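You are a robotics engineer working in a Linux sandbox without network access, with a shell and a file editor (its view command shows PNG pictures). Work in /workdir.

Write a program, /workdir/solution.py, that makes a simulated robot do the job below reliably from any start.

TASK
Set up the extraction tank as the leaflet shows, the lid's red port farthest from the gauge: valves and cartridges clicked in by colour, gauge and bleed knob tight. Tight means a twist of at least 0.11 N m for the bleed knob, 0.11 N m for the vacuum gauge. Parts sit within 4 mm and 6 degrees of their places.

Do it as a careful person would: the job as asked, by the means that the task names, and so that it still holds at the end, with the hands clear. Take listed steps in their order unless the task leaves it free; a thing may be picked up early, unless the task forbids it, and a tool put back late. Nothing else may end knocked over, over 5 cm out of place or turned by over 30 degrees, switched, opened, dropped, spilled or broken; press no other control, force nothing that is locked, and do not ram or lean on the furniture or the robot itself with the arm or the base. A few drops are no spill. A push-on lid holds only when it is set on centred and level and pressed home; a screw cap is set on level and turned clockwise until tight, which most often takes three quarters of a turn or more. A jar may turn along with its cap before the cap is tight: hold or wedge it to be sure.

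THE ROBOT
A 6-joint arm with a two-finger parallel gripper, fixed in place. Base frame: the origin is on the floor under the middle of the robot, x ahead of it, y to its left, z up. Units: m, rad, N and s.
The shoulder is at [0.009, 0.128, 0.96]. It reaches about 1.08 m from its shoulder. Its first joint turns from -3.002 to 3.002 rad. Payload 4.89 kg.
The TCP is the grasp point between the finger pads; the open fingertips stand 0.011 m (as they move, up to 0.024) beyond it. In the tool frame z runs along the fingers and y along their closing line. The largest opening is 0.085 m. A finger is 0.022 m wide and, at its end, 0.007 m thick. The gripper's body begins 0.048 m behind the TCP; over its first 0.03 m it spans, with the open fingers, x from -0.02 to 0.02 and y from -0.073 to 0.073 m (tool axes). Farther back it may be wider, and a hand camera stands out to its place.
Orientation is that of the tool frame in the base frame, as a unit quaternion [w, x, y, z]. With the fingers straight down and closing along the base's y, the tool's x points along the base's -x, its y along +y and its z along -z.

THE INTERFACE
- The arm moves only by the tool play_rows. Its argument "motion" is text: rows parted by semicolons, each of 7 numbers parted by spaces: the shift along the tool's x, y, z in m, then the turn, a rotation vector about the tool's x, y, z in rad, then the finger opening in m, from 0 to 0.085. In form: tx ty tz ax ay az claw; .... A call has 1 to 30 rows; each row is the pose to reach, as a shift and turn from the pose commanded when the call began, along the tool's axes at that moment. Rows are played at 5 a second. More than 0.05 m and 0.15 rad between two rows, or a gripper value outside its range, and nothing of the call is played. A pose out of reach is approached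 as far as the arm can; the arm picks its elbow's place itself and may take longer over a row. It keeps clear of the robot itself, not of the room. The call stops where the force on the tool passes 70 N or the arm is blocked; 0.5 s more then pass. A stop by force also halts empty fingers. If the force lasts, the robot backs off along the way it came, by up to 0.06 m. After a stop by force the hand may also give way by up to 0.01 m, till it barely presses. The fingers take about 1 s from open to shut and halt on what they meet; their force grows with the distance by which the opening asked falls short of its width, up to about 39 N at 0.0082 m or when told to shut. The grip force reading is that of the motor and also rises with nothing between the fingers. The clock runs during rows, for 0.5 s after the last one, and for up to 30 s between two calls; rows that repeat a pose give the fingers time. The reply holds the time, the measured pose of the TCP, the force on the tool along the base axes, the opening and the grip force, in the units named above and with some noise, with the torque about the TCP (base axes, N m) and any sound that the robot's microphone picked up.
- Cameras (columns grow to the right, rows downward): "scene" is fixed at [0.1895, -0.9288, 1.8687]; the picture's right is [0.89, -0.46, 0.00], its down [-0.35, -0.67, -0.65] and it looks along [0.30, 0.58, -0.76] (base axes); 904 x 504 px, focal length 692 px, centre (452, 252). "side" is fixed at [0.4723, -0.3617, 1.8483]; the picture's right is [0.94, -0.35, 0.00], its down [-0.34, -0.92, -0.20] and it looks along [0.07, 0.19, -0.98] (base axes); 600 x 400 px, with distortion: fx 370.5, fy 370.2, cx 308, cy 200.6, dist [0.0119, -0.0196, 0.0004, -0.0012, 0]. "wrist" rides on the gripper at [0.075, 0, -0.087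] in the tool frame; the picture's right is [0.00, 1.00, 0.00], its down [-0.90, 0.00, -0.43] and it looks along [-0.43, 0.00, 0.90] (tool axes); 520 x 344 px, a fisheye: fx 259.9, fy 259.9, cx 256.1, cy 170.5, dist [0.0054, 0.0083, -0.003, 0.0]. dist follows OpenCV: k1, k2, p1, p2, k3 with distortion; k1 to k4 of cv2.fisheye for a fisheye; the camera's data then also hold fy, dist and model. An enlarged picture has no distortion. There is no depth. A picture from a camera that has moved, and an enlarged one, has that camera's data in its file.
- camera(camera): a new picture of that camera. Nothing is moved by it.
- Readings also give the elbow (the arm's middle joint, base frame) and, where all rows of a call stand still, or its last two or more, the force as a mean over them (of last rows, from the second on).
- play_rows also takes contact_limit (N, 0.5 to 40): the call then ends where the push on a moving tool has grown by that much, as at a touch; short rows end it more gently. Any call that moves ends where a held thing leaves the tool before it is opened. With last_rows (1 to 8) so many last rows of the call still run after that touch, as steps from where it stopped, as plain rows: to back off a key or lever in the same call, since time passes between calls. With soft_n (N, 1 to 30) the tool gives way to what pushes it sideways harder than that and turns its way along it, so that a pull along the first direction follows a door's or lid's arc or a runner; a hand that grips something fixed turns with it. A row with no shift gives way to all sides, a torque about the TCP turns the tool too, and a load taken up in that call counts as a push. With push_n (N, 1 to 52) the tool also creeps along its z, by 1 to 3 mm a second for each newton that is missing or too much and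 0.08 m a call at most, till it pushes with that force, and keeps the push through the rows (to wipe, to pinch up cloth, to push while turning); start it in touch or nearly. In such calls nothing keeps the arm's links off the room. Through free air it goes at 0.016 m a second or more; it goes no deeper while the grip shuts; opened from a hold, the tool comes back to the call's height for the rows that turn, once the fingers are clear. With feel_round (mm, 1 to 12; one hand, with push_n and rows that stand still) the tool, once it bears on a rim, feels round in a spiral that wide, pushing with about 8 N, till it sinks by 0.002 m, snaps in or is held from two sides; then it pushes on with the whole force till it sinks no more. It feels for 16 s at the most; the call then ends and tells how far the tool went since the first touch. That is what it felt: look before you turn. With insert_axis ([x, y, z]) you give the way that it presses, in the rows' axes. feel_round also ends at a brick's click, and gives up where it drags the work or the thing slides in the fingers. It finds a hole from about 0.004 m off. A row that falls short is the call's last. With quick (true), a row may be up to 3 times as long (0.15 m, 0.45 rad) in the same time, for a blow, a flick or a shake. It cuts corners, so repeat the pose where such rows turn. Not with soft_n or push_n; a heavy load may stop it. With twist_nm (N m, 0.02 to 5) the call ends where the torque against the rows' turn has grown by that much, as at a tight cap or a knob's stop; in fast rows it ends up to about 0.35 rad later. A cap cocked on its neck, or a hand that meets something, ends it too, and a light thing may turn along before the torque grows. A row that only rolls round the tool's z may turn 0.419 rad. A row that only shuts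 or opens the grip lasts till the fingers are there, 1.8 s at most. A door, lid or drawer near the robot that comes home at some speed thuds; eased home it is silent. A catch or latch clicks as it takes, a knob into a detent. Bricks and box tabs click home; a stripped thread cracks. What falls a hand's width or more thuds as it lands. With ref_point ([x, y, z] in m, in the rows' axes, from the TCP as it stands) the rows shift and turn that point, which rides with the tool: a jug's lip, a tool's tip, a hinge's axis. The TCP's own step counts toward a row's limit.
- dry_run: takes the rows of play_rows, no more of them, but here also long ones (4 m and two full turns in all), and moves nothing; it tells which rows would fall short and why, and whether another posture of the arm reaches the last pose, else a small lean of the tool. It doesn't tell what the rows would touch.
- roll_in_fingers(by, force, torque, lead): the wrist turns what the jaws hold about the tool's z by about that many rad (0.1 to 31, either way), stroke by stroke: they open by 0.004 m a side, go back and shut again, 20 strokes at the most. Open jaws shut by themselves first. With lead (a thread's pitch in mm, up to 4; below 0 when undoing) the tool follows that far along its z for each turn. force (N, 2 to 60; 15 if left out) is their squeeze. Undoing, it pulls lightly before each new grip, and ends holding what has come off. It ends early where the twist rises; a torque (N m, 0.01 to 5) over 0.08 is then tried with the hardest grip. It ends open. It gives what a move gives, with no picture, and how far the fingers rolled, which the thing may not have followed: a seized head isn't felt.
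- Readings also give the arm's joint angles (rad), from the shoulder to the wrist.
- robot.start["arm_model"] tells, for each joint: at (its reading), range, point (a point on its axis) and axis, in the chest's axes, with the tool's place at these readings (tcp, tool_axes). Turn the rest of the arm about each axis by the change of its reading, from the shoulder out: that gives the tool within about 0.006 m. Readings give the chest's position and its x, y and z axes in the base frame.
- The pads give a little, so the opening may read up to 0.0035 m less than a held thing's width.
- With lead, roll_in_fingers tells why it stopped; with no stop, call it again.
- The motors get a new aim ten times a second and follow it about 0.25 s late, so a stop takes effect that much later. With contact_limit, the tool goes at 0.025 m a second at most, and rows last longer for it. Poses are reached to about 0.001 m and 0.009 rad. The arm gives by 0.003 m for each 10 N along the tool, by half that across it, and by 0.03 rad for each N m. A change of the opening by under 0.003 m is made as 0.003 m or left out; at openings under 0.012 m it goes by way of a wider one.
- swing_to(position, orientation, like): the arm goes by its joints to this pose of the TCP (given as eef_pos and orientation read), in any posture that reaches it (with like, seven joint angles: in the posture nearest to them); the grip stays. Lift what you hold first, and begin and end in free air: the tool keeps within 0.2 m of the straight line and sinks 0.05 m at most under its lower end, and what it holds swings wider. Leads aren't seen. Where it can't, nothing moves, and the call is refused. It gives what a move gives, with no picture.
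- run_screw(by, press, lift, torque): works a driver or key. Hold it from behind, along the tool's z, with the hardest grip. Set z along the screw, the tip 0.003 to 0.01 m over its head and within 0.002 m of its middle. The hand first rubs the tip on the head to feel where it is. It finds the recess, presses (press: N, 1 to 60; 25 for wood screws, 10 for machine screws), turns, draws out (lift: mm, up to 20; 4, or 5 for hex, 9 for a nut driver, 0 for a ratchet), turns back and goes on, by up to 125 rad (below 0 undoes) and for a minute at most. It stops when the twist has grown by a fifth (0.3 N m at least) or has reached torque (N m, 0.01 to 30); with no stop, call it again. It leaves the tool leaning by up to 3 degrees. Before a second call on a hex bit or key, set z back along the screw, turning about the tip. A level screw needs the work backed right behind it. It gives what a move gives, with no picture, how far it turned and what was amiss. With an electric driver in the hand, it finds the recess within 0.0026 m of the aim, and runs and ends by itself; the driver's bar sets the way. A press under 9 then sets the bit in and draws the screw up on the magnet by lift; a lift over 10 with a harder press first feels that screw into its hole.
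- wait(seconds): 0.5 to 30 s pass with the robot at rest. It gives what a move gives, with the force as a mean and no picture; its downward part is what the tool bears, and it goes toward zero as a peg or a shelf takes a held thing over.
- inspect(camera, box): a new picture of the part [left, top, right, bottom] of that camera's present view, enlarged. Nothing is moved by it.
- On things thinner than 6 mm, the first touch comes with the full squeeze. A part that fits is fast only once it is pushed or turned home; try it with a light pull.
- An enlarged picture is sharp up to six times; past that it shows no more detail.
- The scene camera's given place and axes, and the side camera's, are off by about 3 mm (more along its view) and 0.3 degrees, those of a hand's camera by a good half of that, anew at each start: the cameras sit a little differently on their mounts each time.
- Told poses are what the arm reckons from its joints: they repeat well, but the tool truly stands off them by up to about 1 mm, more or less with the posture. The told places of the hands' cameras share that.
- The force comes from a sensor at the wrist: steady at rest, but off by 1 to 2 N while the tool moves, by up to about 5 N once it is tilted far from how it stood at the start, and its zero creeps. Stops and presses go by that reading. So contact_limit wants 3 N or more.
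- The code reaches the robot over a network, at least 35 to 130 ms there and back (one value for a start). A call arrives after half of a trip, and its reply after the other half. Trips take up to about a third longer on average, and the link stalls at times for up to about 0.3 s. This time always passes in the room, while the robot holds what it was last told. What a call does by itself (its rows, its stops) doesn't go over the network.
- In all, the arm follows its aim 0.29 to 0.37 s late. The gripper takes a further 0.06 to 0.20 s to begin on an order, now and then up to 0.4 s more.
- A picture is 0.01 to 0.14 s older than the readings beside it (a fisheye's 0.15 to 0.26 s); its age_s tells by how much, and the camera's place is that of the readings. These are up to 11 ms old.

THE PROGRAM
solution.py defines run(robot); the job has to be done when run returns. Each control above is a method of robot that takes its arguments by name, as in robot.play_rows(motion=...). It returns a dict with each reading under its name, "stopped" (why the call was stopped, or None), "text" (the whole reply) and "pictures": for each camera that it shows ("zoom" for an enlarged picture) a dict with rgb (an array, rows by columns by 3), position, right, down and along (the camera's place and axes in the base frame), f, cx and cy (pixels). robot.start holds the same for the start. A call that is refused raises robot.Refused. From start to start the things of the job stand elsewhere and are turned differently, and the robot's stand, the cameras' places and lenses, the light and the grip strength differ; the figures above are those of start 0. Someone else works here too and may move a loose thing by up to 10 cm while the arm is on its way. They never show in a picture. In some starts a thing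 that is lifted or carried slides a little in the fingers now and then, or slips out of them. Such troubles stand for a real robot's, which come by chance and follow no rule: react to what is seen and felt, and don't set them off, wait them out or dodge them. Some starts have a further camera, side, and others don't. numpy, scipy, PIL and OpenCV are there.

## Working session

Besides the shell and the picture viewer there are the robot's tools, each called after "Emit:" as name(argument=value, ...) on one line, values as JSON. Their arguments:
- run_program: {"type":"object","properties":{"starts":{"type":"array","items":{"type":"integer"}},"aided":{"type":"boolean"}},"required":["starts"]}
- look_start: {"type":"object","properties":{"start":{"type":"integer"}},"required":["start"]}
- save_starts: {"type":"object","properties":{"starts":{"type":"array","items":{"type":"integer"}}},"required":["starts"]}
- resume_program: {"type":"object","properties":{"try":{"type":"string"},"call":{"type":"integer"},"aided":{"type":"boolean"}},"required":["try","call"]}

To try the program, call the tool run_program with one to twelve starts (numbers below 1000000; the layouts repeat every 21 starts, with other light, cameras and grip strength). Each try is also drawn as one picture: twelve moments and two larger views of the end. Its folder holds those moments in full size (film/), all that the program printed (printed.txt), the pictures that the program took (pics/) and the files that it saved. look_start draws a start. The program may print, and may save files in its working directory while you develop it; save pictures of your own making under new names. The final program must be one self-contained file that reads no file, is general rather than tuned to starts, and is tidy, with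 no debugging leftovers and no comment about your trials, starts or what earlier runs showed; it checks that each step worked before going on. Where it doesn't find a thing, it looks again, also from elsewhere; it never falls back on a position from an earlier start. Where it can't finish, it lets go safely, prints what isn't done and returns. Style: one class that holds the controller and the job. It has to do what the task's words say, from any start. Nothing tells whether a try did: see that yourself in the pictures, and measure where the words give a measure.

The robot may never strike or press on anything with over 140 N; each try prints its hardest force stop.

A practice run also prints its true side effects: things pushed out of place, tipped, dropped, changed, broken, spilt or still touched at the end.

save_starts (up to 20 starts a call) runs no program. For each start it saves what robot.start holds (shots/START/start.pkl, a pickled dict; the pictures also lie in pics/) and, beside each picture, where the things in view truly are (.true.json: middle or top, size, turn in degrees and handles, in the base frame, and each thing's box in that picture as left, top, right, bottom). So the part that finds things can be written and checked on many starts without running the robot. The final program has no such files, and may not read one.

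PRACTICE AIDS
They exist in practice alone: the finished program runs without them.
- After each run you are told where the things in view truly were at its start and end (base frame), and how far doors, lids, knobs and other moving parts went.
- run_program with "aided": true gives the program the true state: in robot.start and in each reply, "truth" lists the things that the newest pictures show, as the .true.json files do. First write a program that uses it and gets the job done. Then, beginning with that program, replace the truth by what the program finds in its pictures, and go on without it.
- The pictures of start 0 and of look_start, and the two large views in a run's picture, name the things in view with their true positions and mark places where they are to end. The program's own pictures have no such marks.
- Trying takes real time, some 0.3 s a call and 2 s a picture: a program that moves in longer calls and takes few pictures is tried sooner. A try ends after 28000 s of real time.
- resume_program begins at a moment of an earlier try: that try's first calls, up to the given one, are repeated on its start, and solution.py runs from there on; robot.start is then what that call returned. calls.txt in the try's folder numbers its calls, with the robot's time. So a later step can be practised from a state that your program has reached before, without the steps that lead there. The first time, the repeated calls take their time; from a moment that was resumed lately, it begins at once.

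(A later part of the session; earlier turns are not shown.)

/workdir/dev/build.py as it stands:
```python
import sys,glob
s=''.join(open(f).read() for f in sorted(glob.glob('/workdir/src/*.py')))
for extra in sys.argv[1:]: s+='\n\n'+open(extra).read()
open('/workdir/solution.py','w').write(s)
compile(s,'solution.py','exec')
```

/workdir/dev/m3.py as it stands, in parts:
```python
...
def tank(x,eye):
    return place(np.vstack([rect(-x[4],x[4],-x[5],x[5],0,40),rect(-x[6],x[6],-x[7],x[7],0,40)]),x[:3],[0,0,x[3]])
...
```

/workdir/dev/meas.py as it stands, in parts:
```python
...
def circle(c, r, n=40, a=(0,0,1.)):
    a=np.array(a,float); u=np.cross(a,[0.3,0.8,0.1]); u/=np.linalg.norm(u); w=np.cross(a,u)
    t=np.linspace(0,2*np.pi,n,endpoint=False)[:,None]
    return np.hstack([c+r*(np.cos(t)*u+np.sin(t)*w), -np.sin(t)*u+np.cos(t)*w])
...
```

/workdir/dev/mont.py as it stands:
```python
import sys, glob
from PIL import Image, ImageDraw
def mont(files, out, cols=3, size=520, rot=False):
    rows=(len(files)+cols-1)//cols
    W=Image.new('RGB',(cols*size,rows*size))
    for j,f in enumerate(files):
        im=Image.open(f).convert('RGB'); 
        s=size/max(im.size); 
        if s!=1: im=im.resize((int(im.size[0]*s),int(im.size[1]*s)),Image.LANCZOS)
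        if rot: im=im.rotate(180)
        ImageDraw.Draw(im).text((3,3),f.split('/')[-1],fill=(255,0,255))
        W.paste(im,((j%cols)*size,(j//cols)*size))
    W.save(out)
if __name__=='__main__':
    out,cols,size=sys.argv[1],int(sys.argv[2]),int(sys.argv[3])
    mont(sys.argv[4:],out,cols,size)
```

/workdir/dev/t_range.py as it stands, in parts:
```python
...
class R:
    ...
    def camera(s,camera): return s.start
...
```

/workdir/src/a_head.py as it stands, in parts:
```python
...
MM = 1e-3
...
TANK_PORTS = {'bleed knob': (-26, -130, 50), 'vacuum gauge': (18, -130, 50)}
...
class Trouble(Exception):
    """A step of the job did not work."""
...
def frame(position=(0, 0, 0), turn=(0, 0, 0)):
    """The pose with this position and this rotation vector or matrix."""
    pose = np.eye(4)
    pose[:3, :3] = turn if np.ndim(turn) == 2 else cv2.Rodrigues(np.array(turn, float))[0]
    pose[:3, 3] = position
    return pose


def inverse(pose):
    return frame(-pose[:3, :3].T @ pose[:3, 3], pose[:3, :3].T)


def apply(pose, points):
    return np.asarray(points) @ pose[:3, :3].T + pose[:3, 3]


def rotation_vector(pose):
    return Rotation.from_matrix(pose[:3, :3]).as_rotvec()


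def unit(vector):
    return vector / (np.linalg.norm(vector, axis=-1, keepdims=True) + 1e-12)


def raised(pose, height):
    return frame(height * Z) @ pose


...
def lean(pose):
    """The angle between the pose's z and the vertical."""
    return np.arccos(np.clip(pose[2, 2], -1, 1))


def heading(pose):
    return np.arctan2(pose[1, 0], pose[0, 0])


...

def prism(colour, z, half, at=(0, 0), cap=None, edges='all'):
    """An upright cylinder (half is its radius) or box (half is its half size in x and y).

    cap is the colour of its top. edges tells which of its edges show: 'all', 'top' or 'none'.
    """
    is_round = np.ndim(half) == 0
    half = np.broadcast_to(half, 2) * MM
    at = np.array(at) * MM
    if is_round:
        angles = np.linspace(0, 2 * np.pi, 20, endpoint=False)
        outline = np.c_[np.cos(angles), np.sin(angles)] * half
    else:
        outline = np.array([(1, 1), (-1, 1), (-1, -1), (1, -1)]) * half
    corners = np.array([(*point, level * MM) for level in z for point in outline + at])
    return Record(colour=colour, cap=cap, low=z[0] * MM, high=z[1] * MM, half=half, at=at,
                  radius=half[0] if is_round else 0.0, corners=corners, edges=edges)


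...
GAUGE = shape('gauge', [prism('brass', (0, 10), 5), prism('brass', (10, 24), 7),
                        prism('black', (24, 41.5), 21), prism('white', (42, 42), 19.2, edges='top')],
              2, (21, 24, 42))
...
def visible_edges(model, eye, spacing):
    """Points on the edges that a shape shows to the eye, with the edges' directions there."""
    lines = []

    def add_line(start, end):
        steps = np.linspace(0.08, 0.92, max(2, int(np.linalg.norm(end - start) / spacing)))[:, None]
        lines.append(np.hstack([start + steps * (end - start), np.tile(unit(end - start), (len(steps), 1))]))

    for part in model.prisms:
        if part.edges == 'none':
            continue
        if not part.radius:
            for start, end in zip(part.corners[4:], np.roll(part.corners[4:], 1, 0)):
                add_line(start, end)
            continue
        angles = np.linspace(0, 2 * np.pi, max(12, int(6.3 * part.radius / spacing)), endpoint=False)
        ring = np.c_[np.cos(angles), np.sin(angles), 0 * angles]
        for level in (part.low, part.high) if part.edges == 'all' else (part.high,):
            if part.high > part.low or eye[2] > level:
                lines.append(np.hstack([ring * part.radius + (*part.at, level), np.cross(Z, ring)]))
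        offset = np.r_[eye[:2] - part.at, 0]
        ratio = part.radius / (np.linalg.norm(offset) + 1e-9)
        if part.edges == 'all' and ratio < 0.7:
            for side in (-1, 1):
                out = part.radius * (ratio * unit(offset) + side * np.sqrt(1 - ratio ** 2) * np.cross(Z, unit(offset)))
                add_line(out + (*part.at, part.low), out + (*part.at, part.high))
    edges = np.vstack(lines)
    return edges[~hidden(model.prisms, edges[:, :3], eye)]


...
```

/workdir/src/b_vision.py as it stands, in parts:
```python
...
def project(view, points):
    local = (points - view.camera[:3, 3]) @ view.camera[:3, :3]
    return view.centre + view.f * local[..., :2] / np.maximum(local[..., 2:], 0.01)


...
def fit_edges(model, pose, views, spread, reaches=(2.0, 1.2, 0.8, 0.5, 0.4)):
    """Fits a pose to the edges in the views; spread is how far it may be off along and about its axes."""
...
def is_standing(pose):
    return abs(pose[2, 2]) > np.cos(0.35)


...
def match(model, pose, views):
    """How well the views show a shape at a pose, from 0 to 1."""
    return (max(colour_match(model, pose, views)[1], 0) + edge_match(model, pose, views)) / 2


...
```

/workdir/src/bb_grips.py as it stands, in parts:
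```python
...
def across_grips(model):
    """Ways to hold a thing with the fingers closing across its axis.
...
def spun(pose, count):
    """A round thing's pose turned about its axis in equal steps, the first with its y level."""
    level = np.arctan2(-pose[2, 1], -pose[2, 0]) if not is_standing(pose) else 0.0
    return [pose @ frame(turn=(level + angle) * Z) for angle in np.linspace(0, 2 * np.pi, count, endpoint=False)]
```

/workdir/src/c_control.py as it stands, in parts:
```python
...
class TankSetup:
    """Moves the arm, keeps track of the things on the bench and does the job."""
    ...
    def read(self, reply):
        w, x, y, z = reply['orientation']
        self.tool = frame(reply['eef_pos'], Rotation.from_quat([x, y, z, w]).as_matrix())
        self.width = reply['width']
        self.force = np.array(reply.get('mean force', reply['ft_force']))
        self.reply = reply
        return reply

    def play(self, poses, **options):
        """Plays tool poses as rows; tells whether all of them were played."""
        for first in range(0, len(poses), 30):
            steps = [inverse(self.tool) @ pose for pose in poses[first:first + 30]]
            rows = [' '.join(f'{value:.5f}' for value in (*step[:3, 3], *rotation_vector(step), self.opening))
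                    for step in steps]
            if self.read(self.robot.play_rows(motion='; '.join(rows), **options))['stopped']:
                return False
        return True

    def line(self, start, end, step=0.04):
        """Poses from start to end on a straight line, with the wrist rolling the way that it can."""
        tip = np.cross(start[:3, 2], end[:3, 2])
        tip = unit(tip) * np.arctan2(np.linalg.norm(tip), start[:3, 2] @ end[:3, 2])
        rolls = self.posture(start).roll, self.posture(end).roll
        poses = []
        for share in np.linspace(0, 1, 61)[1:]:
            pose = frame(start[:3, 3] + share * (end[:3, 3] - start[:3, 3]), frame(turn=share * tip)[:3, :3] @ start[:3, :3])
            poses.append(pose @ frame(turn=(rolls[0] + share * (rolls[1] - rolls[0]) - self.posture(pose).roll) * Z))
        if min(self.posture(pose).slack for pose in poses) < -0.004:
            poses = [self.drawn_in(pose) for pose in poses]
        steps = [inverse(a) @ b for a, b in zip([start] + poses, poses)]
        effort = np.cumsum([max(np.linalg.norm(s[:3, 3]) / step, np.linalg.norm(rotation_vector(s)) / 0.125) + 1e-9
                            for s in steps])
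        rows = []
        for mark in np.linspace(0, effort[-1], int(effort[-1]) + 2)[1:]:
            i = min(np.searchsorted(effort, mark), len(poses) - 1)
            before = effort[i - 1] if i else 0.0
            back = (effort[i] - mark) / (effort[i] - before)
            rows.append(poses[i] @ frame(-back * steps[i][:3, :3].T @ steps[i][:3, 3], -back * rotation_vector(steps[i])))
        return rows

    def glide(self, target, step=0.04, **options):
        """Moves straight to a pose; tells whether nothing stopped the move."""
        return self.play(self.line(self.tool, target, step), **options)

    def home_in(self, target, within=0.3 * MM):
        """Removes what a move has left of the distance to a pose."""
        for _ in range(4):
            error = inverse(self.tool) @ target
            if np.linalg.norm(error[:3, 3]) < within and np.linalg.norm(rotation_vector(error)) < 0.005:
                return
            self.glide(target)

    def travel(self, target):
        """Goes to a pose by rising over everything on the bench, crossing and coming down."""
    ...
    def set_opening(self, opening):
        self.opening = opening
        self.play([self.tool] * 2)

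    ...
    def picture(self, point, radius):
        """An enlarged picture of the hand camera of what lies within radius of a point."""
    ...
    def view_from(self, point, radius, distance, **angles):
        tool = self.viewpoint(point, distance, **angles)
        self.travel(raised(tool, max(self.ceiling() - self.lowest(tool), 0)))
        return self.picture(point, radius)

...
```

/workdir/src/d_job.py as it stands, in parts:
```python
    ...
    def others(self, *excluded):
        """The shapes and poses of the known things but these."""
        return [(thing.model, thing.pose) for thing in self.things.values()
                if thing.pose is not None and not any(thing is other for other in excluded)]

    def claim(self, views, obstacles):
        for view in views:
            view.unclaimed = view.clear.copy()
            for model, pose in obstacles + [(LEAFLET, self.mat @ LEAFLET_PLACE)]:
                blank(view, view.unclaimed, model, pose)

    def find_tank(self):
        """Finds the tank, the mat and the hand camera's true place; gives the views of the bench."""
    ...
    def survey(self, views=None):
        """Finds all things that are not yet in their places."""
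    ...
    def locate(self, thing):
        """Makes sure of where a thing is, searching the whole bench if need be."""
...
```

```bash
cd /workdir && cat > src/e_hand.py <<'E'
    # ------------------------------------------------------------ taking and carrying

    def creep(self, target, limit=4.0):
        """Moves slowly to a pose, but only up to a touch; gives the distance that is left."""
        self.glide(target, step=0.003, contact_limit=limit)
        return np.linalg.norm(target[:3, 3] - self.tool[:3, 3])

    def holding(self):
        return -0.004 < self.width - self.held.grip.width < 0.0055

    def take(self, plan):
        """Grips a thing as planned and lifts it."""
        thing, model = plan.thing, plan.thing.model
        self.opening = plan.take.opening
        self.travel(raised(plan.take.tool, 0.03))
        views = [self.picture(apply(thing.pose, model.middle), model.size + 0.012)]
        self.claim(views, self.others(thing))
        pose = self.refit_at_rest(thing, views)
        quality = match(model, pose, views)
        self.note('late', thing, pose, quality, views)
        if quality < 0.6 * model.least:
            raise Trouble(f'the {thing.name} is no longer where it was')
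        target = pose @ inverse(thing.pose) @ plan.take.tool
        plan.in_hand = inverse(target) @ pose @ inverse(thing.pose) @ plan.take.tool @ plan.in_hand
        thing.pose = target @ plan.in_hand
        self.home_in(raised(target, 0.028))
        if self.creep(target) > 2.5 * MM:
            self.glide(raised(target, 0.03))
            raise Trouble(f'the fingers met something beside the {thing.name}')
        if self.reply['stopped']:
            self.glide(raised(self.tool, MM))
        plan.in_hand = centred(inverse(self.tool) @ thing.pose, plan.grip)
        self.held = plan
        self.set_opening(0.0)
        self.note('closed', thing)
        if not (self.holding() and self.glide(raised(self.tool, 0.035), step=0.008) and self.holding()):
            raise Trouble(f'the fingers did not keep the {thing.name}')
        thing.pose = None

    def refit_at_rest(self, thing, views):
        """A thing's pose after it may have rolled or rocked a little."""
        if thing.model.flat or is_standing(thing.pose):
            return thing.pose
        start = spun(thing.pose, 1)[0]
        pose = fit_edges(thing.model, start, views, [2e-4, 0.002, 2e-4, 0.05, 0.003, 1e-4], (3, 2, 1.2, 0.8, 0.5))
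        return pose @ inverse(start) @ thing.pose

    def check_in_hand(self):
        """Measures how the held thing sits between the fingers."""
        held, model = self.held, self.held.thing.model
        if not self.holding():
            raise Trouble(f'the {held.thing.name} has left the fingers')
        pose = self.tool @ held.in_hand
        views = [self.picture(apply(pose, model.middle), model.size + 0.012)]
        spread = [0.002, 0.002, 0.002, 0.05, 0.05, 0.05] if model.flat else [0.001, 0.0002, 0.002, 0.005, 0.05, 1e-4]
        fitted = fit_edges(model, pose, views, spread, (3, 2, 1.2, 0.8, 0.5, 0.3))
        self.note('in hand', held.thing, fitted, match(model, fitted, views), views, pose)
        held.in_hand = inverse(self.tool) @ fitted

    def tool_for(self, pose):
        """The tool's pose that brings the held thing to a pose."""
        return pose @ inverse(self.held.in_hand)

    def let_go(self, opening):
        """Opens the fingers and draws them up; notes where the thing was left."""
        self.held.thing.pose = self.tool @ self.held.in_hand
        self.held = None
        self.set_opening(opening)
        self.glide(raised(self.tool, 0.03), step=0.01)

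E
cat >> src/bb_grips.py <<'E'

def centred(in_hand, grip):
    """A thing's pose in the tool frame once the closing fingers have squared it up."""
    if grip.angle is None:
        return in_hand
    axis, pivot = in_hand[:3, 2], apply(in_hand, grip.middle * Z)
    return frame(pivot * (1, 0, 1), np.cross(axis, unit(axis * (1, 0, 1)))) @ frame(-pivot) @ in_hand

E
cat > dev/notes.py <<'E'
import json, os
_count = [0]
def _tname(n):
    if n.startswith('vial ') and n != 'vial holder': return 'collecting vial'
    return {'lid': 'tank lid'}.get(n, n.replace(' valve', ' flow valve'))
def _note(self, what, thing=None, pose=None, quality=None, views=(), before=None):
    out = f"[{self.reply.get('clock', 0):.0f}] {what} {thing.name if thing else ''}"
    if pose is not None:
        c = apply(pose, thing.model.middle)
        out += f' at {(c * 1e3).round(1)} tilt {np.degrees(lean(pose)):.1f} q {quality:.2f}'
        if before is not None:
            d = inverse(before) @ pose
            out += f' moved {((apply(d, thing.model.middle) - thing.model.middle) * 1e3).round(1)} {np.degrees(rotation_vector(d)).round(1)}'
        T = [t for t in (getattr(self, 'truth', None) or []) if t['name'] == _tname(thing.name)]
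        if T:
            t = min(T, key=lambda t: np.linalg.norm(c - t['centre']))
            out += f" | err {((c - t['centre']) * 1e3).round(1)} tilt {t.get('tilt')}"
    elif not views:
        r = self.reply
        out += f" tcp {(self.tool[:3, 3] * 1e3).round(1)} w {self.width * 1e3:.1f} g {r['grip_force']} F {self.force.round(1)} T {r['torque']} stop {r['stopped']}"
        out += ' '.join(l for l in r['text'].split('\n') if 'sound' in l.lower() or 'heard' in l.lower())
    if views:
        ims = []
        for v in views:
            im = (v.rgb * 255).astype(np.uint8)
            if pose is not None:
                e = visible_edges(thing.model, apply(inverse(pose), v.camera[:3, 3]), 5 * v.pixel)
                for p in project(v, apply(pose, e[:, :3])):
                    cv2.circle(im, tuple(int(x) for x in np.round(p)), 1, (255, 0, 255), -1)
            ims.append(cv2.resize(im, (520, 520)))
        _count[0] += 1
        name = f"n{_count[0]:03d}_{what.replace(' ', '')}_{thing.name.replace(' ', '') if thing else ''}"
        cv2.imwrite(name + '.jpg', np.hstack(ims)[..., ::-1])
        if KEEP_VIEWS:
            import pickle
            pickle.dump(dict(pose=pose, before=before, name=thing and thing.name, mat=self.mat, views=[dict(rgb=(v.rgb * 255).round().astype(np.uint8), told=v.camera, f=v.f, centre=v.centre, pixel=v.pixel, clear=v.clear, tool=v.tool, unclaimed=v.unclaimed) for v in views]), open(name + '.pkl', 'wb'))
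        out += f' ({_count[0]})'
    LOG.write(out + '\n'); LOG.flush()
KEEP_VIEWS = True
LOG = open('log.txt', 'w')
def log(*a):
    LOG.write(' '.join(str(x) for x in a) + '\n'); LOG.flush()
TankSetup.note = _note
_picture = TankSetup.picture
def _pic(self, *a):
    inspect = self.robot.inspect
    return _picture(self, *a)
class _Spy:
    def __init__(self, robot, job): self.__dict__.update(_r=robot, _j=job)
    def __getattr__(self, name):
        f = getattr(self._r, name)
        if not callable(f) or name == 'Refused': return f
        def call(**k):
            r = f(**k)
            if r.get('truth'): self._j.truth = r['truth']
            return r
        return call
_init = TankSetup.__init__
def _new_init(self, robot):
    _init(self, robot); self.robot = _Spy(robot, self)
TankSetup.__init__ = _new_init
E
cat > dev/x1.py <<'E'
def run(robot):
    job = TankSetup(robot)
    job.survey(job.find_tank())
    for name in TANK_PORTS:
        th = job.things[name]
        job.locate(th)
        seat = job.tank.pose @ frame(np.array(TANK_PORTS[name]) * MM - 0.01 * Z)
        plan = job.plan(th, [seat], [g for g in across_grips(th.model) if g.angle == 0])
        log('plan', plan.grip.foot, plan.take.opening, plan.give.opening, np.degrees(heading(plan.give.tool)))
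        job.take(plan)
        goal = frame(seat[:3, 3], np.pi * 0 * Z) @ frame(turn=(heading(job.tank.pose) + np.pi / 2 - (0.0 if name == 'bleed knob' else 0)) * Z)
        goal = plan.goal
        job.travel(job.tool_for(raised(goal, 0.025)))
        job.check_in_hand()
        job.home_in(job.tool_for(raised(goal, 0.013)))
        left = job.creep(job.tool_for(goal))
        log('left', left); job.note('touch'); log(job.reply['text'])
        for k in range(30):
            t0 = job.tool
            r = job.read(job.robot.roll_in_fingers(by=0.7, force=15, torque=0.15, lead=1.0))
            job.note('roll'); log('   ', r['text'].split('\n')[0][:300] if k else r['text'])
            job.opening = plan.give.opening
            job.glide(frame(job.tool[:3, 3]) @ frame(turn=t0[:3, :3]) @ frame(turn=-0.0 * Z))
            if k % 5 == 4:
                v = [job.picture(apply(seat, th.model.middle), 0.04)]
                p = fit_edges(th.model, raised(seat, 0.003), v, [2e-4, 2e-4, 0.004, 1e-4, 1e-4, 1e-4], (4, 3, 2, 1, 0.5))
                job.note('depth', th, p, match(th.model, p, v), v)
            if 'tight' in r['text'] or 'twist' in r['text']: break
        job.let_go(plan.give.opening); th.pose = seat; th.placed = True
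E
python3 dev/build.py dev/notes.py dev/x1.py
```

```text
(no output)
```

Emit:
run_program(starts=[2], aided=true)

```text
start 2: the program ran to its end; ended at 624 s after 257 calls; force stops 0; side effects: none; picture: runs/011_start2/film.png
truly, at the start (base frame, m): vial holder middle [0.602, 0.195, 0.781], turned -90.0 degrees; collecting vial middle [0.646, -0.232, 0.776], turned 125.0 degrees; collecting vial middle [0.799, -0.352, 0.776], turned -108.0 degrees; collecting vial middle [0.71, -0.226, 0.776], turned -146.0 degrees; collecting vial middle [0.847, -0.324, 0.776], turned 126.0 degrees; tank lid middle [0.767, 0.2, 0.776], turned -90.0 degrees; red flow valve middle [0.677, 0.174, 0.768], turned -90.0 degrees; red cartridge middle [0.667, -0.312, 0.788], turned -90.0 degrees; yellow flow valve middle [0.677, 0.278, 0.768], turned -90.0 degrees; yellow cartridge middle [0.695, -0.4, 0.757], turned -109.0 degrees; green flow valve middle [0.675, 0.089, 0.756], turned 158.0 degrees; green cartridge middle [0.624, -0.165, 0.757], turned -109.0 degrees; blue flow valve middle [0.677, 0.226, 0.768], turned -90.0 degrees; blue cartridge middle [0.632, -0.375, 0.757], turned 90.0 degrees; bleed knob middle [0.747, -0.39, 0.764], turned -90.0 degrees; vacuum gauge middle [0.747, -0.31, 0.772], turned -90.0 degrees
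truly, at the end (base frame, m): vial holder middle [0.602, 0.195, 0.781], turned -90.0 degrees; collecting vial middle [0.646, -0.232, 0.776], turned 125.0 degrees; collecting vial middle [0.799, -0.352, 0.776], turned -108.0 degrees; collecting vial middle [0.71, -0.226, 0.776], turned -146.0 degrees; collecting vial middle [0.847, -0.324, 0.776], turned 126.0 degrees; tank lid middle [0.767, 0.2, 0.776], turned -90.0 degrees; red flow valve middle [0.677, 0.174, 0.768], turned -90.0 degrees; red cartridge middle [0.667, -0.312, 0.788], turned -90.0 degrees; yellow flow valve middle [0.677, 0.278, 0.768], turned -90.0 degrees; yellow cartridge middle [0.697, -0.401, 0.757], turned -28.0 degrees; green flow valve middle [0.676, 0.092, 0.757], turned 60.0 degrees; green cartridge middle [0.626, -0.166, 0.757], turned -28.0 degrees; blue flow valve middle [0.677, 0.226, 0.768], turned -90.0 degrees; blue cartridge middle [0.634, -0.375, 0.757], turned 9.0 degrees; bleed knob middle [0.755, -0.181, 0.805], turned 100.0 degrees; vacuum gauge middle [0.799, -0.183, 0.812], turned -103.0 degrees
```

```bash
cd /workdir/runs/011_start2 && ls | head -40 | tr '\n' ' ' && cut -c1-330 log.txt | head -60
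```

```text
calls.txt film film.png log.txt n001_examine_bleedknob.jpg n001_examine_bleedknob.pkl n002_late_bleedknob.jpg n002_late_bleedknob.pkl n003_inhand_bleedknob.jpg n003_inhand_bleedknob.pkl n004_depth_bleedknob.jpg n004_depth_bleedknob.pkl n005_depth_bleedknob.jpg n005_depth_bleedknob.pkl n006_depth_bleedknob.jpg n006_depth_bleedknob.pkl n007_depth_bleedknob.jpg n007_depth_bleedknob.pkl n008_depth_bleedknob.jpg n008_depth_bleedknob.pkl n009_depth_bleedknob.jpg n009_depth_bleedknob.pkl n010_examine_vacuumgauge.jpg n010_examine_vacuumgauge.pkl n011_late_vacuumgauge.jpg n011_late_vacuumgauge.pkl n012_inhand_vacuumgauge.jpg n012_inhand_vacuumgauge.pkl n013_depth_vacuumgauge.jpg n013_depth_vacuumgauge.pkl n014_depth_vacuumgauge.jpg n014_depth_vacuumgauge.pkl n015_depth_vacuumgauge.jpg n015_depth_vacuumgauge.pkl n016_depth_vacuumgauge.jpg n016_depth_vacuumgauge.pkl n017_depth_vacuumgauge.jpg n017_depth_vacuumgauge.pkl n018_depth_vacuumgauge.jpg n018_depth_vacuumgauge.pkl [112] examine bleed knob at [ 747.3 -389.9  764.1] tilt 0.0 q 0.54 | err [0.3 0.1 0.1] tilt 0 (1)
plan 0.013053277653131225 0.039599999999999996 0.0316 120.01003274674673
[117] late bleed knob at [ 747.3 -389.9  764.1] tilt 0.0 q 0.75 | err [0.3 0.1 0.1] tilt 0 (2)
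[126] closed bleed knob tcp [ 747.1 -389.6  788.2] w 21.7 g 43.9 F [-0.3 -0.   0.7] T [0.01, 0.0, 0.01] stop None
[132] in hand bleed knob at [ 767.6 -181.2  822.3] tilt 0.4 q 0.79 moved [ 0.9  0.  -2. ] [-0.2 -0.2 -0. ] | err [ 0.6 -1.2 -1.7] tilt 1 (3)
left 0.006280404663278211
[137] touch  tcp [ 766.1 -180.1  832.9] w 21.7 g 43.5 F [-0.9  0.8  0.8] T [-0.12, -0.11, -0.03] stop stopped in row 4: the force on the tool changed by as much as was asked; the commanded pose now lies on the row's line, as far along as the tool got
clock: 136.9
eef_pos: [0.7661, -0.1801, 0.8329]
orientation: [0.0, 0.499, 0.866, 0.006]
ft_force: [-0.9, 0.8, 0.8]
torque: [-0.12, -0.11, -0.03]
width: 0.0217
grip_force: 43.5
joint angles: [-0.438, 0.721, 0.0, 1.398, 2.121, 1.559, 0.606]
elbow: [0.3171, -0.113, 1.2789]
joints allow a turn about the tool's z of: [2.443, -3.665]
chest position: [-0.0001, -0.0, 0.9599]
chest axes: [[1.0, 0.0, 0.0], [0.0, 1.0, 0.0], [0.0, 0.0, 1.0]]
stopped in row 4: the force on the tool changed by as much as was asked; the commanded pose now lies on the row's line, as far along as the tool got
[143] roll  tcp [ 766.2 -179.9  832.7] w 32.5 g 0.0 F [-0.  -0.4  1.2] T [0.0, 0.09, -0.01] stop None
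    clock: 143.0
eef_pos: [0.7662, -0.1799, 0.8327]
orientation: [0.002, 0.765, 0.644, 0.005]
ft_force: [0.4, 0.1, 1.1]
mean force: [-0.04, -0.4, 1.21]
torque: [0.0, 0.09, -0.01]
width: 0.0325
grip_force: 0.0
joint angles: [-0.438, 0.721, 0.0, 1.401, 2.128, 1.562, 1.304]
elbow: [0.3171, -0.112, 1.28]
chest position: [-0.0001, -0.0, 0.9599]
chest axes: [[1.0, 0.0, 0.0], [0.0, 1.0, 0.0], [0.0, 0.0, 1.0]]
fingers rolled: 0.698
strokes: 1
[151] roll  tcp [ 766.2 -180.2  832.9] w 32.5 g 0.0 F [-0.   0.5  0.4] T [-0.04, 0.0, -0.01] stop None
    clock: 151.4
[160] roll  tcp [ 766.2 -180.1  833. ] w 32.5 g 0.1 F [-0.4  0.8  1. ] T [-0.12, -0.02, -0.01] stop None
    clock: 160.1
[169] roll  tcp [ 766.1 -179.9  832.3] w 32.5 g 0.0 F [-1.1  0.5  0.6] T [-0.04, -0.09, 0.02] stop None
    clock: 168.8
[178] roll  tcp [ 765.9 -180.1  832.6] w 32.5 g 0.0 F [-0.2  1.3  0.3] T [-0.19, 0.03, 0.0] stop None
    clock: 177.7
[181] depth bleed knob at [ 766.4 -180.5  807.1] tilt 0.0 q 0.87 | err [ 0.4 -0.5 -0.9] tilt 0 (4)
[188] roll  tcp [ 766.2 -180.1  832.8] w 32.5 g 0.0 F [-0.5  0.3  0. ] T [0.0, -0.04, -0.01] stop None
    clock: 188.0
[196] roll  tcp [ 766.2 -179.9  832.8] w 32.5 g 0.1 F [0.3 0.5 0.4] T [-0.08, 0.07, -0.01] stop None
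    clock: 196.3
[205] roll  tcp [ 766.3 -179.7  832.6] w 32.5 g 0.1 F [-0.8  0.8  0.1] T [-0.08, -0.08, -0.02] stop None
    clock: 205.0
[213] roll  tcp [ 766.5 -179.7  832.7] w 32.5 g 0.1 F [-1.   0.1  0. ] T [-0.03, -0.09, -0.01] stop None
    clock: 213.4
[222] roll  tcp [ 766.4 -179.8  832. ] w 32.5 g 0.1 F [-1.   0.3  0.5] T [-0.06, -0.09, -0.01] stop None
    clock: 221.8
[225] depth bleed knob at [ 766.4 -180.5  806.3] tilt 0.0 q 0.85 | err [ 0.4 -0.5 -0.7] tilt 0 (5)
[232] roll  tcp [ 766.3 -179.9  832. ] w 32.5 g 0.1 F [-0.5  0.3 -0.2] T [-0.05, -0.04, -0.02] stop None
    clock: 231.6
[240] roll  tcp [ 766.2 -180.   832. ] w 32.5 g 0.0 F [-0.6  0.8  0.4] T [-0.12, -0.07, -0.01] stop None
    clock: 240.3
[249] roll  tcp [ 766.2 -179.6  832. ] w 32.5 g 0.0 F [-1.2  0.7 -0.3] T [-0.11, -0.15, -0.01] stop None
```

```bash
cd /workdir/runs/011_start2 && grep -E "^\[[0-9]+\] (depth|examine|late|closed|in hand|touch)|^left|^plan" log.txt | cut -c1-200; grep roll log.txt | grep tcp | awk '{print $6}' | tr '\n' ' '; cd ../..; python3 - <<'E'
import cv2,numpy as np
d='runs/011_start2/'
a=cv2.imread(d+'n001_examine_bleedknob.jpg'); b=np.hstack([cv2.imread(d+f) for f in('n003_inhand_bleedknob.jpg','n009_depth_bleedknob.jpg','n012_inhand_vacuumgauge.jpg')])
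cv2.imwrite('pics/v.png',np.vstack([a,b]))
E
```

```text
[112] examine bleed knob at [ 747.3 -389.9  764.1] tilt 0.0 q 0.54 | err [0.3 0.1 0.1] tilt 0 (1)
plan 0.013053277653131225 0.039599999999999996 0.0316 120.01003274674673
[117] late bleed knob at [ 747.3 -389.9  764.1] tilt 0.0 q 0.75 | err [0.3 0.1 0.1] tilt 0 (2)
[126] closed bleed knob tcp [ 747.1 -389.6  788.2] w 21.7 g 43.9 F [-0.3 -0.   0.7] T [0.01, 0.0, 0.01] stop None
[132] in hand bleed knob at [ 767.6 -181.2  822.3] tilt 0.4 q 0.79 moved [ 0.9  0.  -2. ] [-0.2 -0.2 -0. ] | err [ 0.6 -1.2 -1.7] tilt 1 (3)
left 0.006280404663278211
[137] touch  tcp [ 766.1 -180.1  832.9] w 21.7 g 43.5 F [-0.9  0.8  0.8] T [-0.12, -0.11, -0.03] stop stopped in row 4: the force on the tool changed by as much as was asked; the commanded pose now li
[181] depth bleed knob at [ 766.4 -180.5  807.1] tilt 0.0 q 0.87 | err [ 0.4 -0.5 -0.9] tilt 0 (4)
[225] depth bleed knob at [ 766.4 -180.5  806.3] tilt 0.0 q 0.85 | err [ 0.4 -0.5 -0.7] tilt 0 (5)
[269] depth bleed knob at [ 766.1 -180.6  805.4] tilt 0.0 q 0.84 | err [ 0.1 -0.6 -1.6] tilt 0 (6)
[313] depth bleed knob at [ 766.  -180.7  804.7] tilt 0.0 q 0.83 | err [ 0.  -0.7 -1.3] tilt 0 (7)
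[357] depth bleed knob at [ 765.7 -180.8  803.8] tilt 0.0 q 0.81 | err [ 0.7 -0.8 -1.2] tilt 0 (8)
[401] depth bleed knob at [ 765.6 -180.8  803.3] tilt 0.0 q 0.81 | err [ 0.6 -0.8 -1.7] tilt 0 (9)
[414] examine vacuum gauge at [ 747.2 -310.1  771.8] tilt 0.0 q 0.80 | err [ 0.2 -0.1 -0.2] tilt 0 (10)
plan 0.027398433595945584 0.06 0.052000000000000005 105.01003274547746
[420] late vacuum gauge at [ 747.2 -310.1  771.8] tilt 0.0 q 0.76 | err [ 0.2 -0.1 -0.2] tilt 0 (11)
[428] closed vacuum gauge tcp [ 746.7 -309.9  800.3] w 41.6 g 42.6 F [-0.5  0.9  0.5] T [-0.12, -0.09, 0.01] stop None
[434] in hand vacuum gauge at [ 809.9 -179.4  832.3] tilt 3.9 q 0.68 moved [-0.6  0.  -0.7] [ 0.   3.8 -0. ] | err [-0.1 -0.4 -0.7] tilt 0 (12)
left 0.008160218254282104
[440] touch  tcp [ 809.7 -177.9  845.7] w 41.6 g 42.1 F [-0.3  1.6  0.5] T [-0.16, 0.05, 0.0] stop stopped in row 4: the force on the tool changed by as much as was asked; the commanded pose now lies 
[484] depth vacuum gauge at [ 810.5 -180.3  811.3] tilt 0.0 q 0.32 | err [ 3.5 -0.3 -0.7] tilt 0 (13)
[524] depth vacuum gauge at [ 810.6 -180.3  812.3] tilt 0.0 q 0.06 | err [11.6  2.7  0.3] tilt 0 (14)
[548] depth vacuum gauge at [ 810.5 -180.3  812.6] tilt 0.0 q 0.06 | err [11.5  2.7  0.6] tilt 0 (15)
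[572] depth vacuum gauge at [ 810.6 -180.3  812. ] tilt 0.0 q 0.06 | err [11.6  2.7 -0. ] tilt 0 (16)
[597] depth vacuum gauge at [ 810.6 -180.3  812.2] tilt 0.0 q 0.05 | err [11.6  2.7  0.2] tilt 0 (17)
[621] depth vacuum gauge at [ 810.5 -180.3  812.5] tilt 0.0 q 0.06 | err [11.5  2.7  0.5] tilt 0 (18)
-179.9 -180.2 -180.1 -179.9 -180.1 -180.1 -179.9 -179.7 -179.7 -179.8 -179.9 -180. -179.6 -179.8 -179.7 -179.7 -179.6 -179.8 -179.7 -179.7 -179.8 -179.4 -179.7 -179.6 -179.6 -179.5 -179.8 -179.2 -179.1 -179.3 -178.3 -178.5 -179.3 -179.9 -180. -180.3 -181.1 -181. -179.1 -180.1 -179.3 -179.4 -179.2 -179.3 -179.4 -179.5 -179.7 -179.9 -179.8 -179.9 -179.9 -180. -180. -179.6 -179.7 -179.8 -179.9 -179.9 -180. -179.7 
```

View /workdir/pics/v.png

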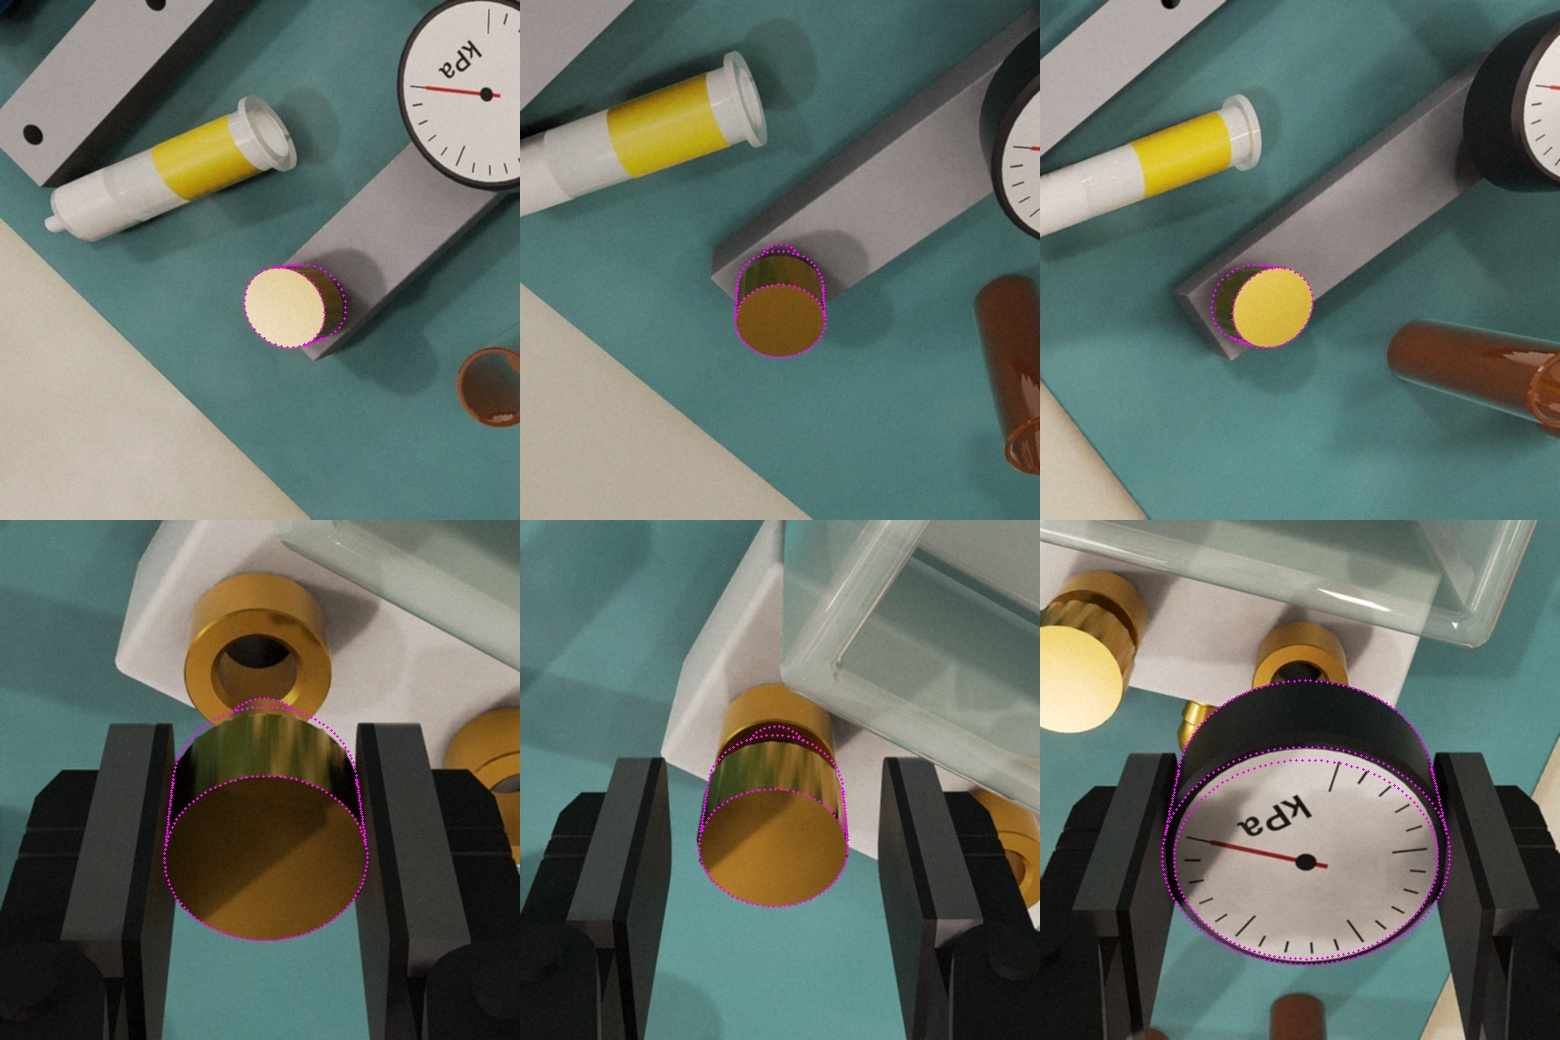

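```bash
cd /workdir/runs/011_start2 && grep -E "^\[[0-9]+\] (roll|depth)" log.txt | sed -n 37,52p | cut -c1-170; grep -n "roll_in" calls.txt | sed -n 31,36p | cut -c1-200; python3 ../../dev/mont.py ../../pics/v.png 3 400 n013_depth_vacuumgauge.jpg n014_depth_vacuumgauge.jpg n015_depth_vacuumgauge.jpg
```

```text
[446] roll  tcp [ 809.6 -178.3  845.7] w 61.2 g 0.2 F [-0.2  1.3  0.2] T [-0.15, 0.01, -0.01] stop None
[454] roll  tcp [ 809.7 -178.5  846.4] w 61.6 g 0.0 F [-0.6  0.8  0.1] T [-0.1, -0.06, -0.01] stop None
[463] roll  tcp [ 809.8 -179.3  846.8] w 61.6 g 0.2 F [-0.5  0.6 -0. ] T [-0.04, -0.01, -0.01] stop None
[472] roll  tcp [ 807.4 -179.9  848.5] w 61.6 g 0.0 F [-0.4  1.   0. ] T [-0.09, -0.03, 0.0] stop None
[481] roll  tcp [ 806.6 -180.   849. ] w 61.2 g 0.0 F [-0.4  0.9  0. ] T [-0.1, -0.06, 0.0] stop None
[484] depth vacuum gauge at [ 810.5 -180.3  811.3] tilt 0.0 q 0.32 | err [ 3.5 -0.3 -0.7] tilt 0 (13)
[492] roll  tcp [ 805.7 -180.3  850.2] w 61.2 g 0.1 F [-0.6  0.4  0. ] T [-0.01, -0.04, -0.01] stop None
[501] roll  tcp [ 805.5 -181.1  851.1] w 61.2 g 0.1 F [-1.   1.   0.5] T [-0.14, -0.12, 0.02] stop None
[512] roll  tcp [ 804.  -181.   852.1] w 61.6 g 0.0 F [-1.1  0.1 -0.5] T [-0.01, -0.07, 0.0] stop None
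[516] roll  tcp [ 805.7 -179.1  858.3] w 2.1 g 2.7 F [1.4 2.  3.1] T [0.16, -0.51, -0.01] stop the grip shut on nothing
[521] roll  tcp [ 805.4 -180.1  857.6] w 0.0 g 35.8 F [-0.5  0.8  0.2] T [-0.15, -0.04, 0.0] stop the jaws are shut, and hold nothing
[524] depth vacuum gauge at [ 810.6 -180.3  812.3] tilt 0.0 q 0.06 | err [11.6  2.7  0.3] tilt 0 (14)
[527] roll  tcp [ 805.1 -179.3  858. ] w 0.0 g 32.4 F [0.3 1.1 0.8] T [-0.09, -0.05, -0.02] stop the jaws are shut, and hold nothing
[531] roll  tcp [ 805.1 -179.4  858.3] w 0.0 g 31.3 F [-0.5  0.4 -0.2] T [-0.09, -0.04, 0.0] stop the jaws are shut, and hold nothing
[536] roll  tcp [ 805.5 -179.2  858. ] w 0.0 g 31.9 F [-0.7  0.3  0.5] T [-0.05, -0.05, -0.02] stop the jaws are shut, and hold nothing
[540] roll  tcp [ 805.4 -179.3  858.3] w 0.0 g 34.9 F [-0.4  0.7 -0.4] T [-0.08, -0.05, -0.01] stop the jaws are shut, and hold nothing
184:184 445.7 s roll_in_fingers
186:186 454.4 s roll_in_fingers
188:188 463.1 s roll_in_fingers
190:190 472.0 s roll_in_fingers
192:192 481.3 s roll_in_fingers
196:196 491.8 s roll_in_fingers
```

View /workdir/pics/v.png

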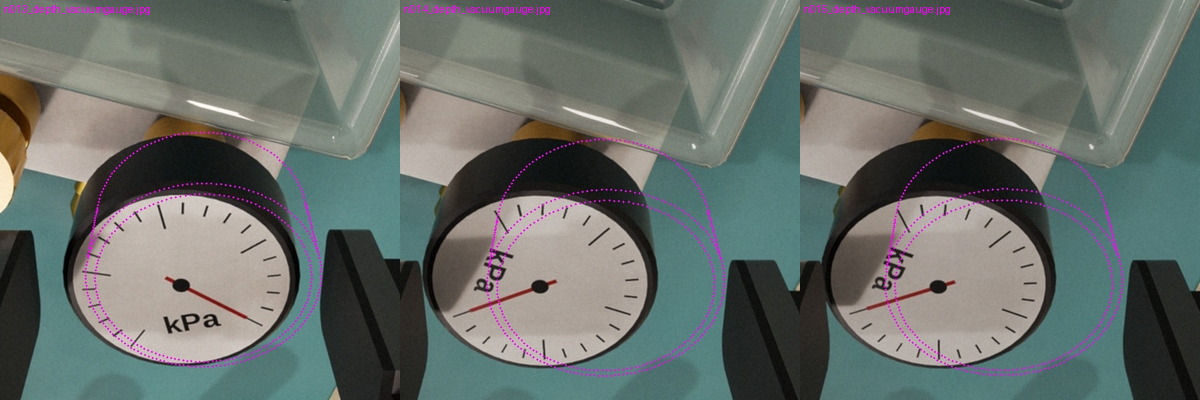

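```bash
cd /workdir
python3 - <<'E'
s=open('src/a_head.py').read()
s=s.replace("""        for level in (part.low, part.high) if part.edges == 'all' else (part.high,):""","""        for level in {'all': (part.low, part.high), 'top': (part.high,), 'foot': (part.low,)}[part.edges]:""")
s=s.replace("if part.edges == 'all' and ratio < 0.7:","if part.edges != 'top' and ratio < 0.7:")
s=s.replace("prism('black', (24, 41.5), 21)","prism('black', (24, 41.5), 21, edges='foot')")
s=s.replace("""    cap is the colour of its top. edges tells which of its edges show: 'all', 'top' or 'none'.""","""    edges tells which of its edges show: 'all', only the 'top', all but the top ('foot') or 'none'.""")
s=s.replace("at=(0, 0), cap=None, edges","at=(0, 0), edges").replace("colour=colour, cap=cap, low","colour=colour, low")
open('src/a_head.py','w').write(s)
s=open('src/c_control.py').read()
a=s.index("    def play(self"); b=s.index("    def line(")
s=s[:a]+'''    def play(self, poses, openings=None, **options):
        """Plays tool poses as rows; tells whether all of them were played."""
        rows = list(zip(poses, openings or itertools.repeat(self.opening)))
        for first in range(0, len(rows), 30):
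            steps = [(inverse(self.tool) @ pose, opening) for pose, opening in rows[first:first + 30]]
            motion = '; '.join(' '.join(f'{value:.5f}' for value in (*step[:3, 3], *rotation_vector(step), opening))
                               for step, opening in steps)
            self.opening = steps[-1][1]
            if self.read(self.robot.play_rows(motion=motion, **options))['stopped']:
                return False
        return True

'''+s[b:]
open('src/c_control.py','w').write(s)
E
cat > dev/x2.py <<'E'
def run(robot):
    job = TankSetup(robot)
    job.survey(job.find_tank())
    for name in TANK_PORTS:
        th = job.things[name]
        job.locate(th)
        seat = job.tank.pose @ frame(np.array(TANK_PORTS[name]) * MM - 0.01 * Z, np.pi / 2 * Z)
        plan = job.plan(th, [seat], [g for g in across_grips(th.model) if g.angle == 0])
        job.take(plan)
        plan.in_hand = inverse(plan.grip.tool)
        job.travel(job.tool_for(raised(seat, 0.025)))
        job.check_in_hand()
        plan.in_hand = inverse(plan.grip.tool)
        job.home_in(job.tool_for(raised(seat, 0.013)))
        left = job.creep(job.tool_for(seat))
        log('left', left); job.note('touch')
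        half = 0.7 if name == 'bleed knob' else 0.42
        wide = plan.grip.width + 0.007
        turned = 0
        def at(angle, turned): return raised(job.tool_for(seat), max(left - turned * 1.5 * MM / 6.283, 0.0)) @ frame(turn=angle * Z)
        now = 0
        for k in range(70):
            n = int(2 * half / 0.4) + 1
            back = np.linspace(now, -half, n + 1)[1:]
            job.play([at(now, turned)] + [at(a, turned) for a in back] + [at(-half, turned)] * 3, [wide] * (n + 2) + [0, 0])
            t0 = job.reply['torque'][2]; w = job.width
            ok = job.play([at(a, turned + a + half + 1) for a in np.linspace(-half, half, int(2 * half / 0.14) + 1)[1:]], twist_nm=0.07)
            now = rotation_vector(inverse(at(0, 0)) @ job.tool)[2]
            turned += now + half
            log(k, 'turned %.2f w %.1f t0 %s' % (turned, w * 1e3, t0), (job.tool[:3, 3] * 1e3).round(1), job.force.round(1), job.reply['torque'], job.reply['stopped'], job.reply['clock'])
            if not ok:
                log(job.reply['text'])
                base = job.tool
                for j in range(14):
                    job.play([base @ frame(turn=0.03 * (j + 1) * Z)] * 3)
                    log('   ', 0.03 * (j + 1), rotation_vector(inverse(base) @ job.tool)[2].round(3), job.force.round(1), job.reply['torque'], [l for l in job.reply['text'].split('\n') if 'sound' in l])
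                    if abs(job.reply['torque'][2]) > (0.25 if name == 'bleed knob' else 2): break
                break
        job.let_go(wide); th.pose = seat; th.placed = True
        v = [job.view_from(apply(seat, th.model.middle), 0.055, 0.2, tilt=0.4, sideways=s) for s in (-0.4, 0.4)]
        p = fit_edges(th.model, seat, v, [2e-3, 2e-3, 0.004, 1e-4, 1e-4, 1e-4], (4, 3, 2, 1, 0.5))
        job.note('depth', th, p, match(th.model, p, v), v)
    v = [job.view_from(apply(job.tank.pose, (0, y, 0.08)), 0.07, 0.22, tilt=0.1) for y in (-0.09, 0.07)]
    job.note('tank', job.tank, job.tank.pose, 0, v)
E
python3 dev/build.py dev/notes.py dev/x2.py
```

```text
(no output)
```

Emit:
run_program(starts=[2], aided=true)

```text
start 2: the program crashed; ended at 203 s after 102 calls; force stops 0; side effects: xt bleed is still touched; picture: runs/012_start2/film.png
truly, at the start (base frame, m): vial holder middle [0.602, 0.195, 0.781], turned -90.0 degrees; collecting vial middle [0.646, -0.232, 0.776], turned 125.0 degrees; collecting vial middle [0.799, -0.352, 0.776], turned -108.0 degrees; collecting vial middle [0.71, -0.226, 0.776], turned -146.0 degrees; collecting vial middle [0.847, -0.324, 0.776], turned 126.0 degrees; tank lid middle [0.767, 0.2, 0.776], turned -90.0 degrees; red flow valve middle [0.677, 0.174, 0.768], turned -90.0 degrees; red cartridge middle [0.667, -0.312, 0.788], turned -90.0 degrees; yellow flow valve middle [0.677, 0.278, 0.768], turned -90.0 degrees; yellow cartridge middle [0.695, -0.4, 0.757], turned -109.0 degrees; green flow valve middle [0.675, 0.089, 0.756], turned 158.0 degrees; green cartridge middle [0.624, -0.165, 0.757], turned -109.0 degrees; blue flow valve middle [0.677, 0.226, 0.768], turned -90.0 degrees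; blue cartridge middle [0.632, -0.375, 0.757], turned 90.0 degrees; bleed knob middle [0.747, -0.39, 0.764], turned -90.0 degrees; vacuum gauge middle [0.747, -0.31, 0.772], turned -90.0 degrees
truly, at the end (base frame, m): vial holder middle [0.602, 0.195, 0.781], turned -90.0 degrees; collecting vial middle [0.646, -0.232, 0.776], turned 125.0 degrees; collecting vial middle [0.799, -0.352, 0.776], turned -108.0 degrees; collecting vial middle [0.71, -0.226, 0.776], turned -146.0 degrees; collecting vial middle [0.847, -0.324, 0.776], turned 126.0 degrees; tank lid middle [0.767, 0.2, 0.776], turned -90.0 degrees; red flow valve middle [0.677, 0.174, 0.768], turned -90.0 degrees; red cartridge middle [0.667, -0.312, 0.788], turned -90.0 degrees; yellow flow valve middle [0.677, 0.278, 0.768], turned -90.0 degrees; yellow cartridge middle [0.697, -0.401, 0.757], turned -28.0 degrees; green flow valve middle [0.676, 0.092, 0.757], turned 60.0 degrees; green cartridge middle [0.626, -0.166, 0.757], turned -28.0 degrees; blue flow valve middle [0.677, 0.226, 0.768], turned -90.0 degrees; blue cartridge middle [0.634, -0.375, 0.757], turned 9.0 degrees; bleed knob middle [0.766, -0.18, 0.806], turned 10.0 degrees; vacuum gauge middle [0.747, -0.31, 0.772], turned -90.0 degrees
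Traceback (most recent call last):
  File "solution.py", line 1227, in run
    ok = job.play([at(a, turned + a + half + 1) for a in np.linspace(-half, half, int(2 * half / 0.14) + 1)[1:]], twist_nm=0.07)
  File "solution.py", line 783, in play
    if self.read(self.robot.play_rows(motion=motion, **options))['stopped']:
                 ~~~~~~~~~~~~~~~~~~~~^^^^^^^^^^^^^^^^^^^^^^^^^^
  File "solution.py", line 1191, in call
    r = f(**k)
Refused: row 1 steps farther than a row can; nothing moved
```

```bash
cd /workdir/runs/012_start2 && cut -c1-210 log.txt | grep -vE "^(elbow|chest|joint|orient|eef)" | awk '!/^[0-9]+ turned/ || NR%4==0 || /stopped/'
```

```text
[114] examine bleed knob at [ 747.5 -390.   763.9] tilt 0.0 q 0.53 | err [ 0.5 -0.  -0.1] tilt 0 (1)
[119] late bleed knob at [ 747.5 -390.   763.9] tilt 0.0 q 0.83 | err [ 0.5 -0.  -0.1] tilt 0 (2)
[128] closed bleed knob tcp [ 746.7 -389.9  787.8] w 21.7 g 43.8 F [0.  0.7 0.5] T [-0.05, 0.0, -0.02] stop None
[135] in hand bleed knob at [ 768.  -177.6  825.2] tilt 0.7 q 0.79 moved [ 2.1 -0.7 -1.5] [ 0.1 -0.5 -0. ] | err [ 0.   2.4 -1.8] tilt 0 (3)
left 0.008042631321785641
[141] touch  tcp [ 766.  -180.2  832.6] w 21.7 g 43.9 F [-0.9  0.5  0.4] T [-0.04, -0.09, -0.01] stop stopped in row 4: the force on the tool changed by as much as was asked; the commanded pose now lies on the 
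1 turned 2.80 w 21.7 t0 0.0 [ 766.1 -180.3  831.6] [-1.4  3.3  1. ] [-0.1, -0.01, 0.02] None 153.9
5 turned 8.42 w 22.0 t0 0.04 [ 766.3 -179.8  831.1] [-1.5  3.5  2.9] [-0.14, 0.03, 0.02] None 178.8
```

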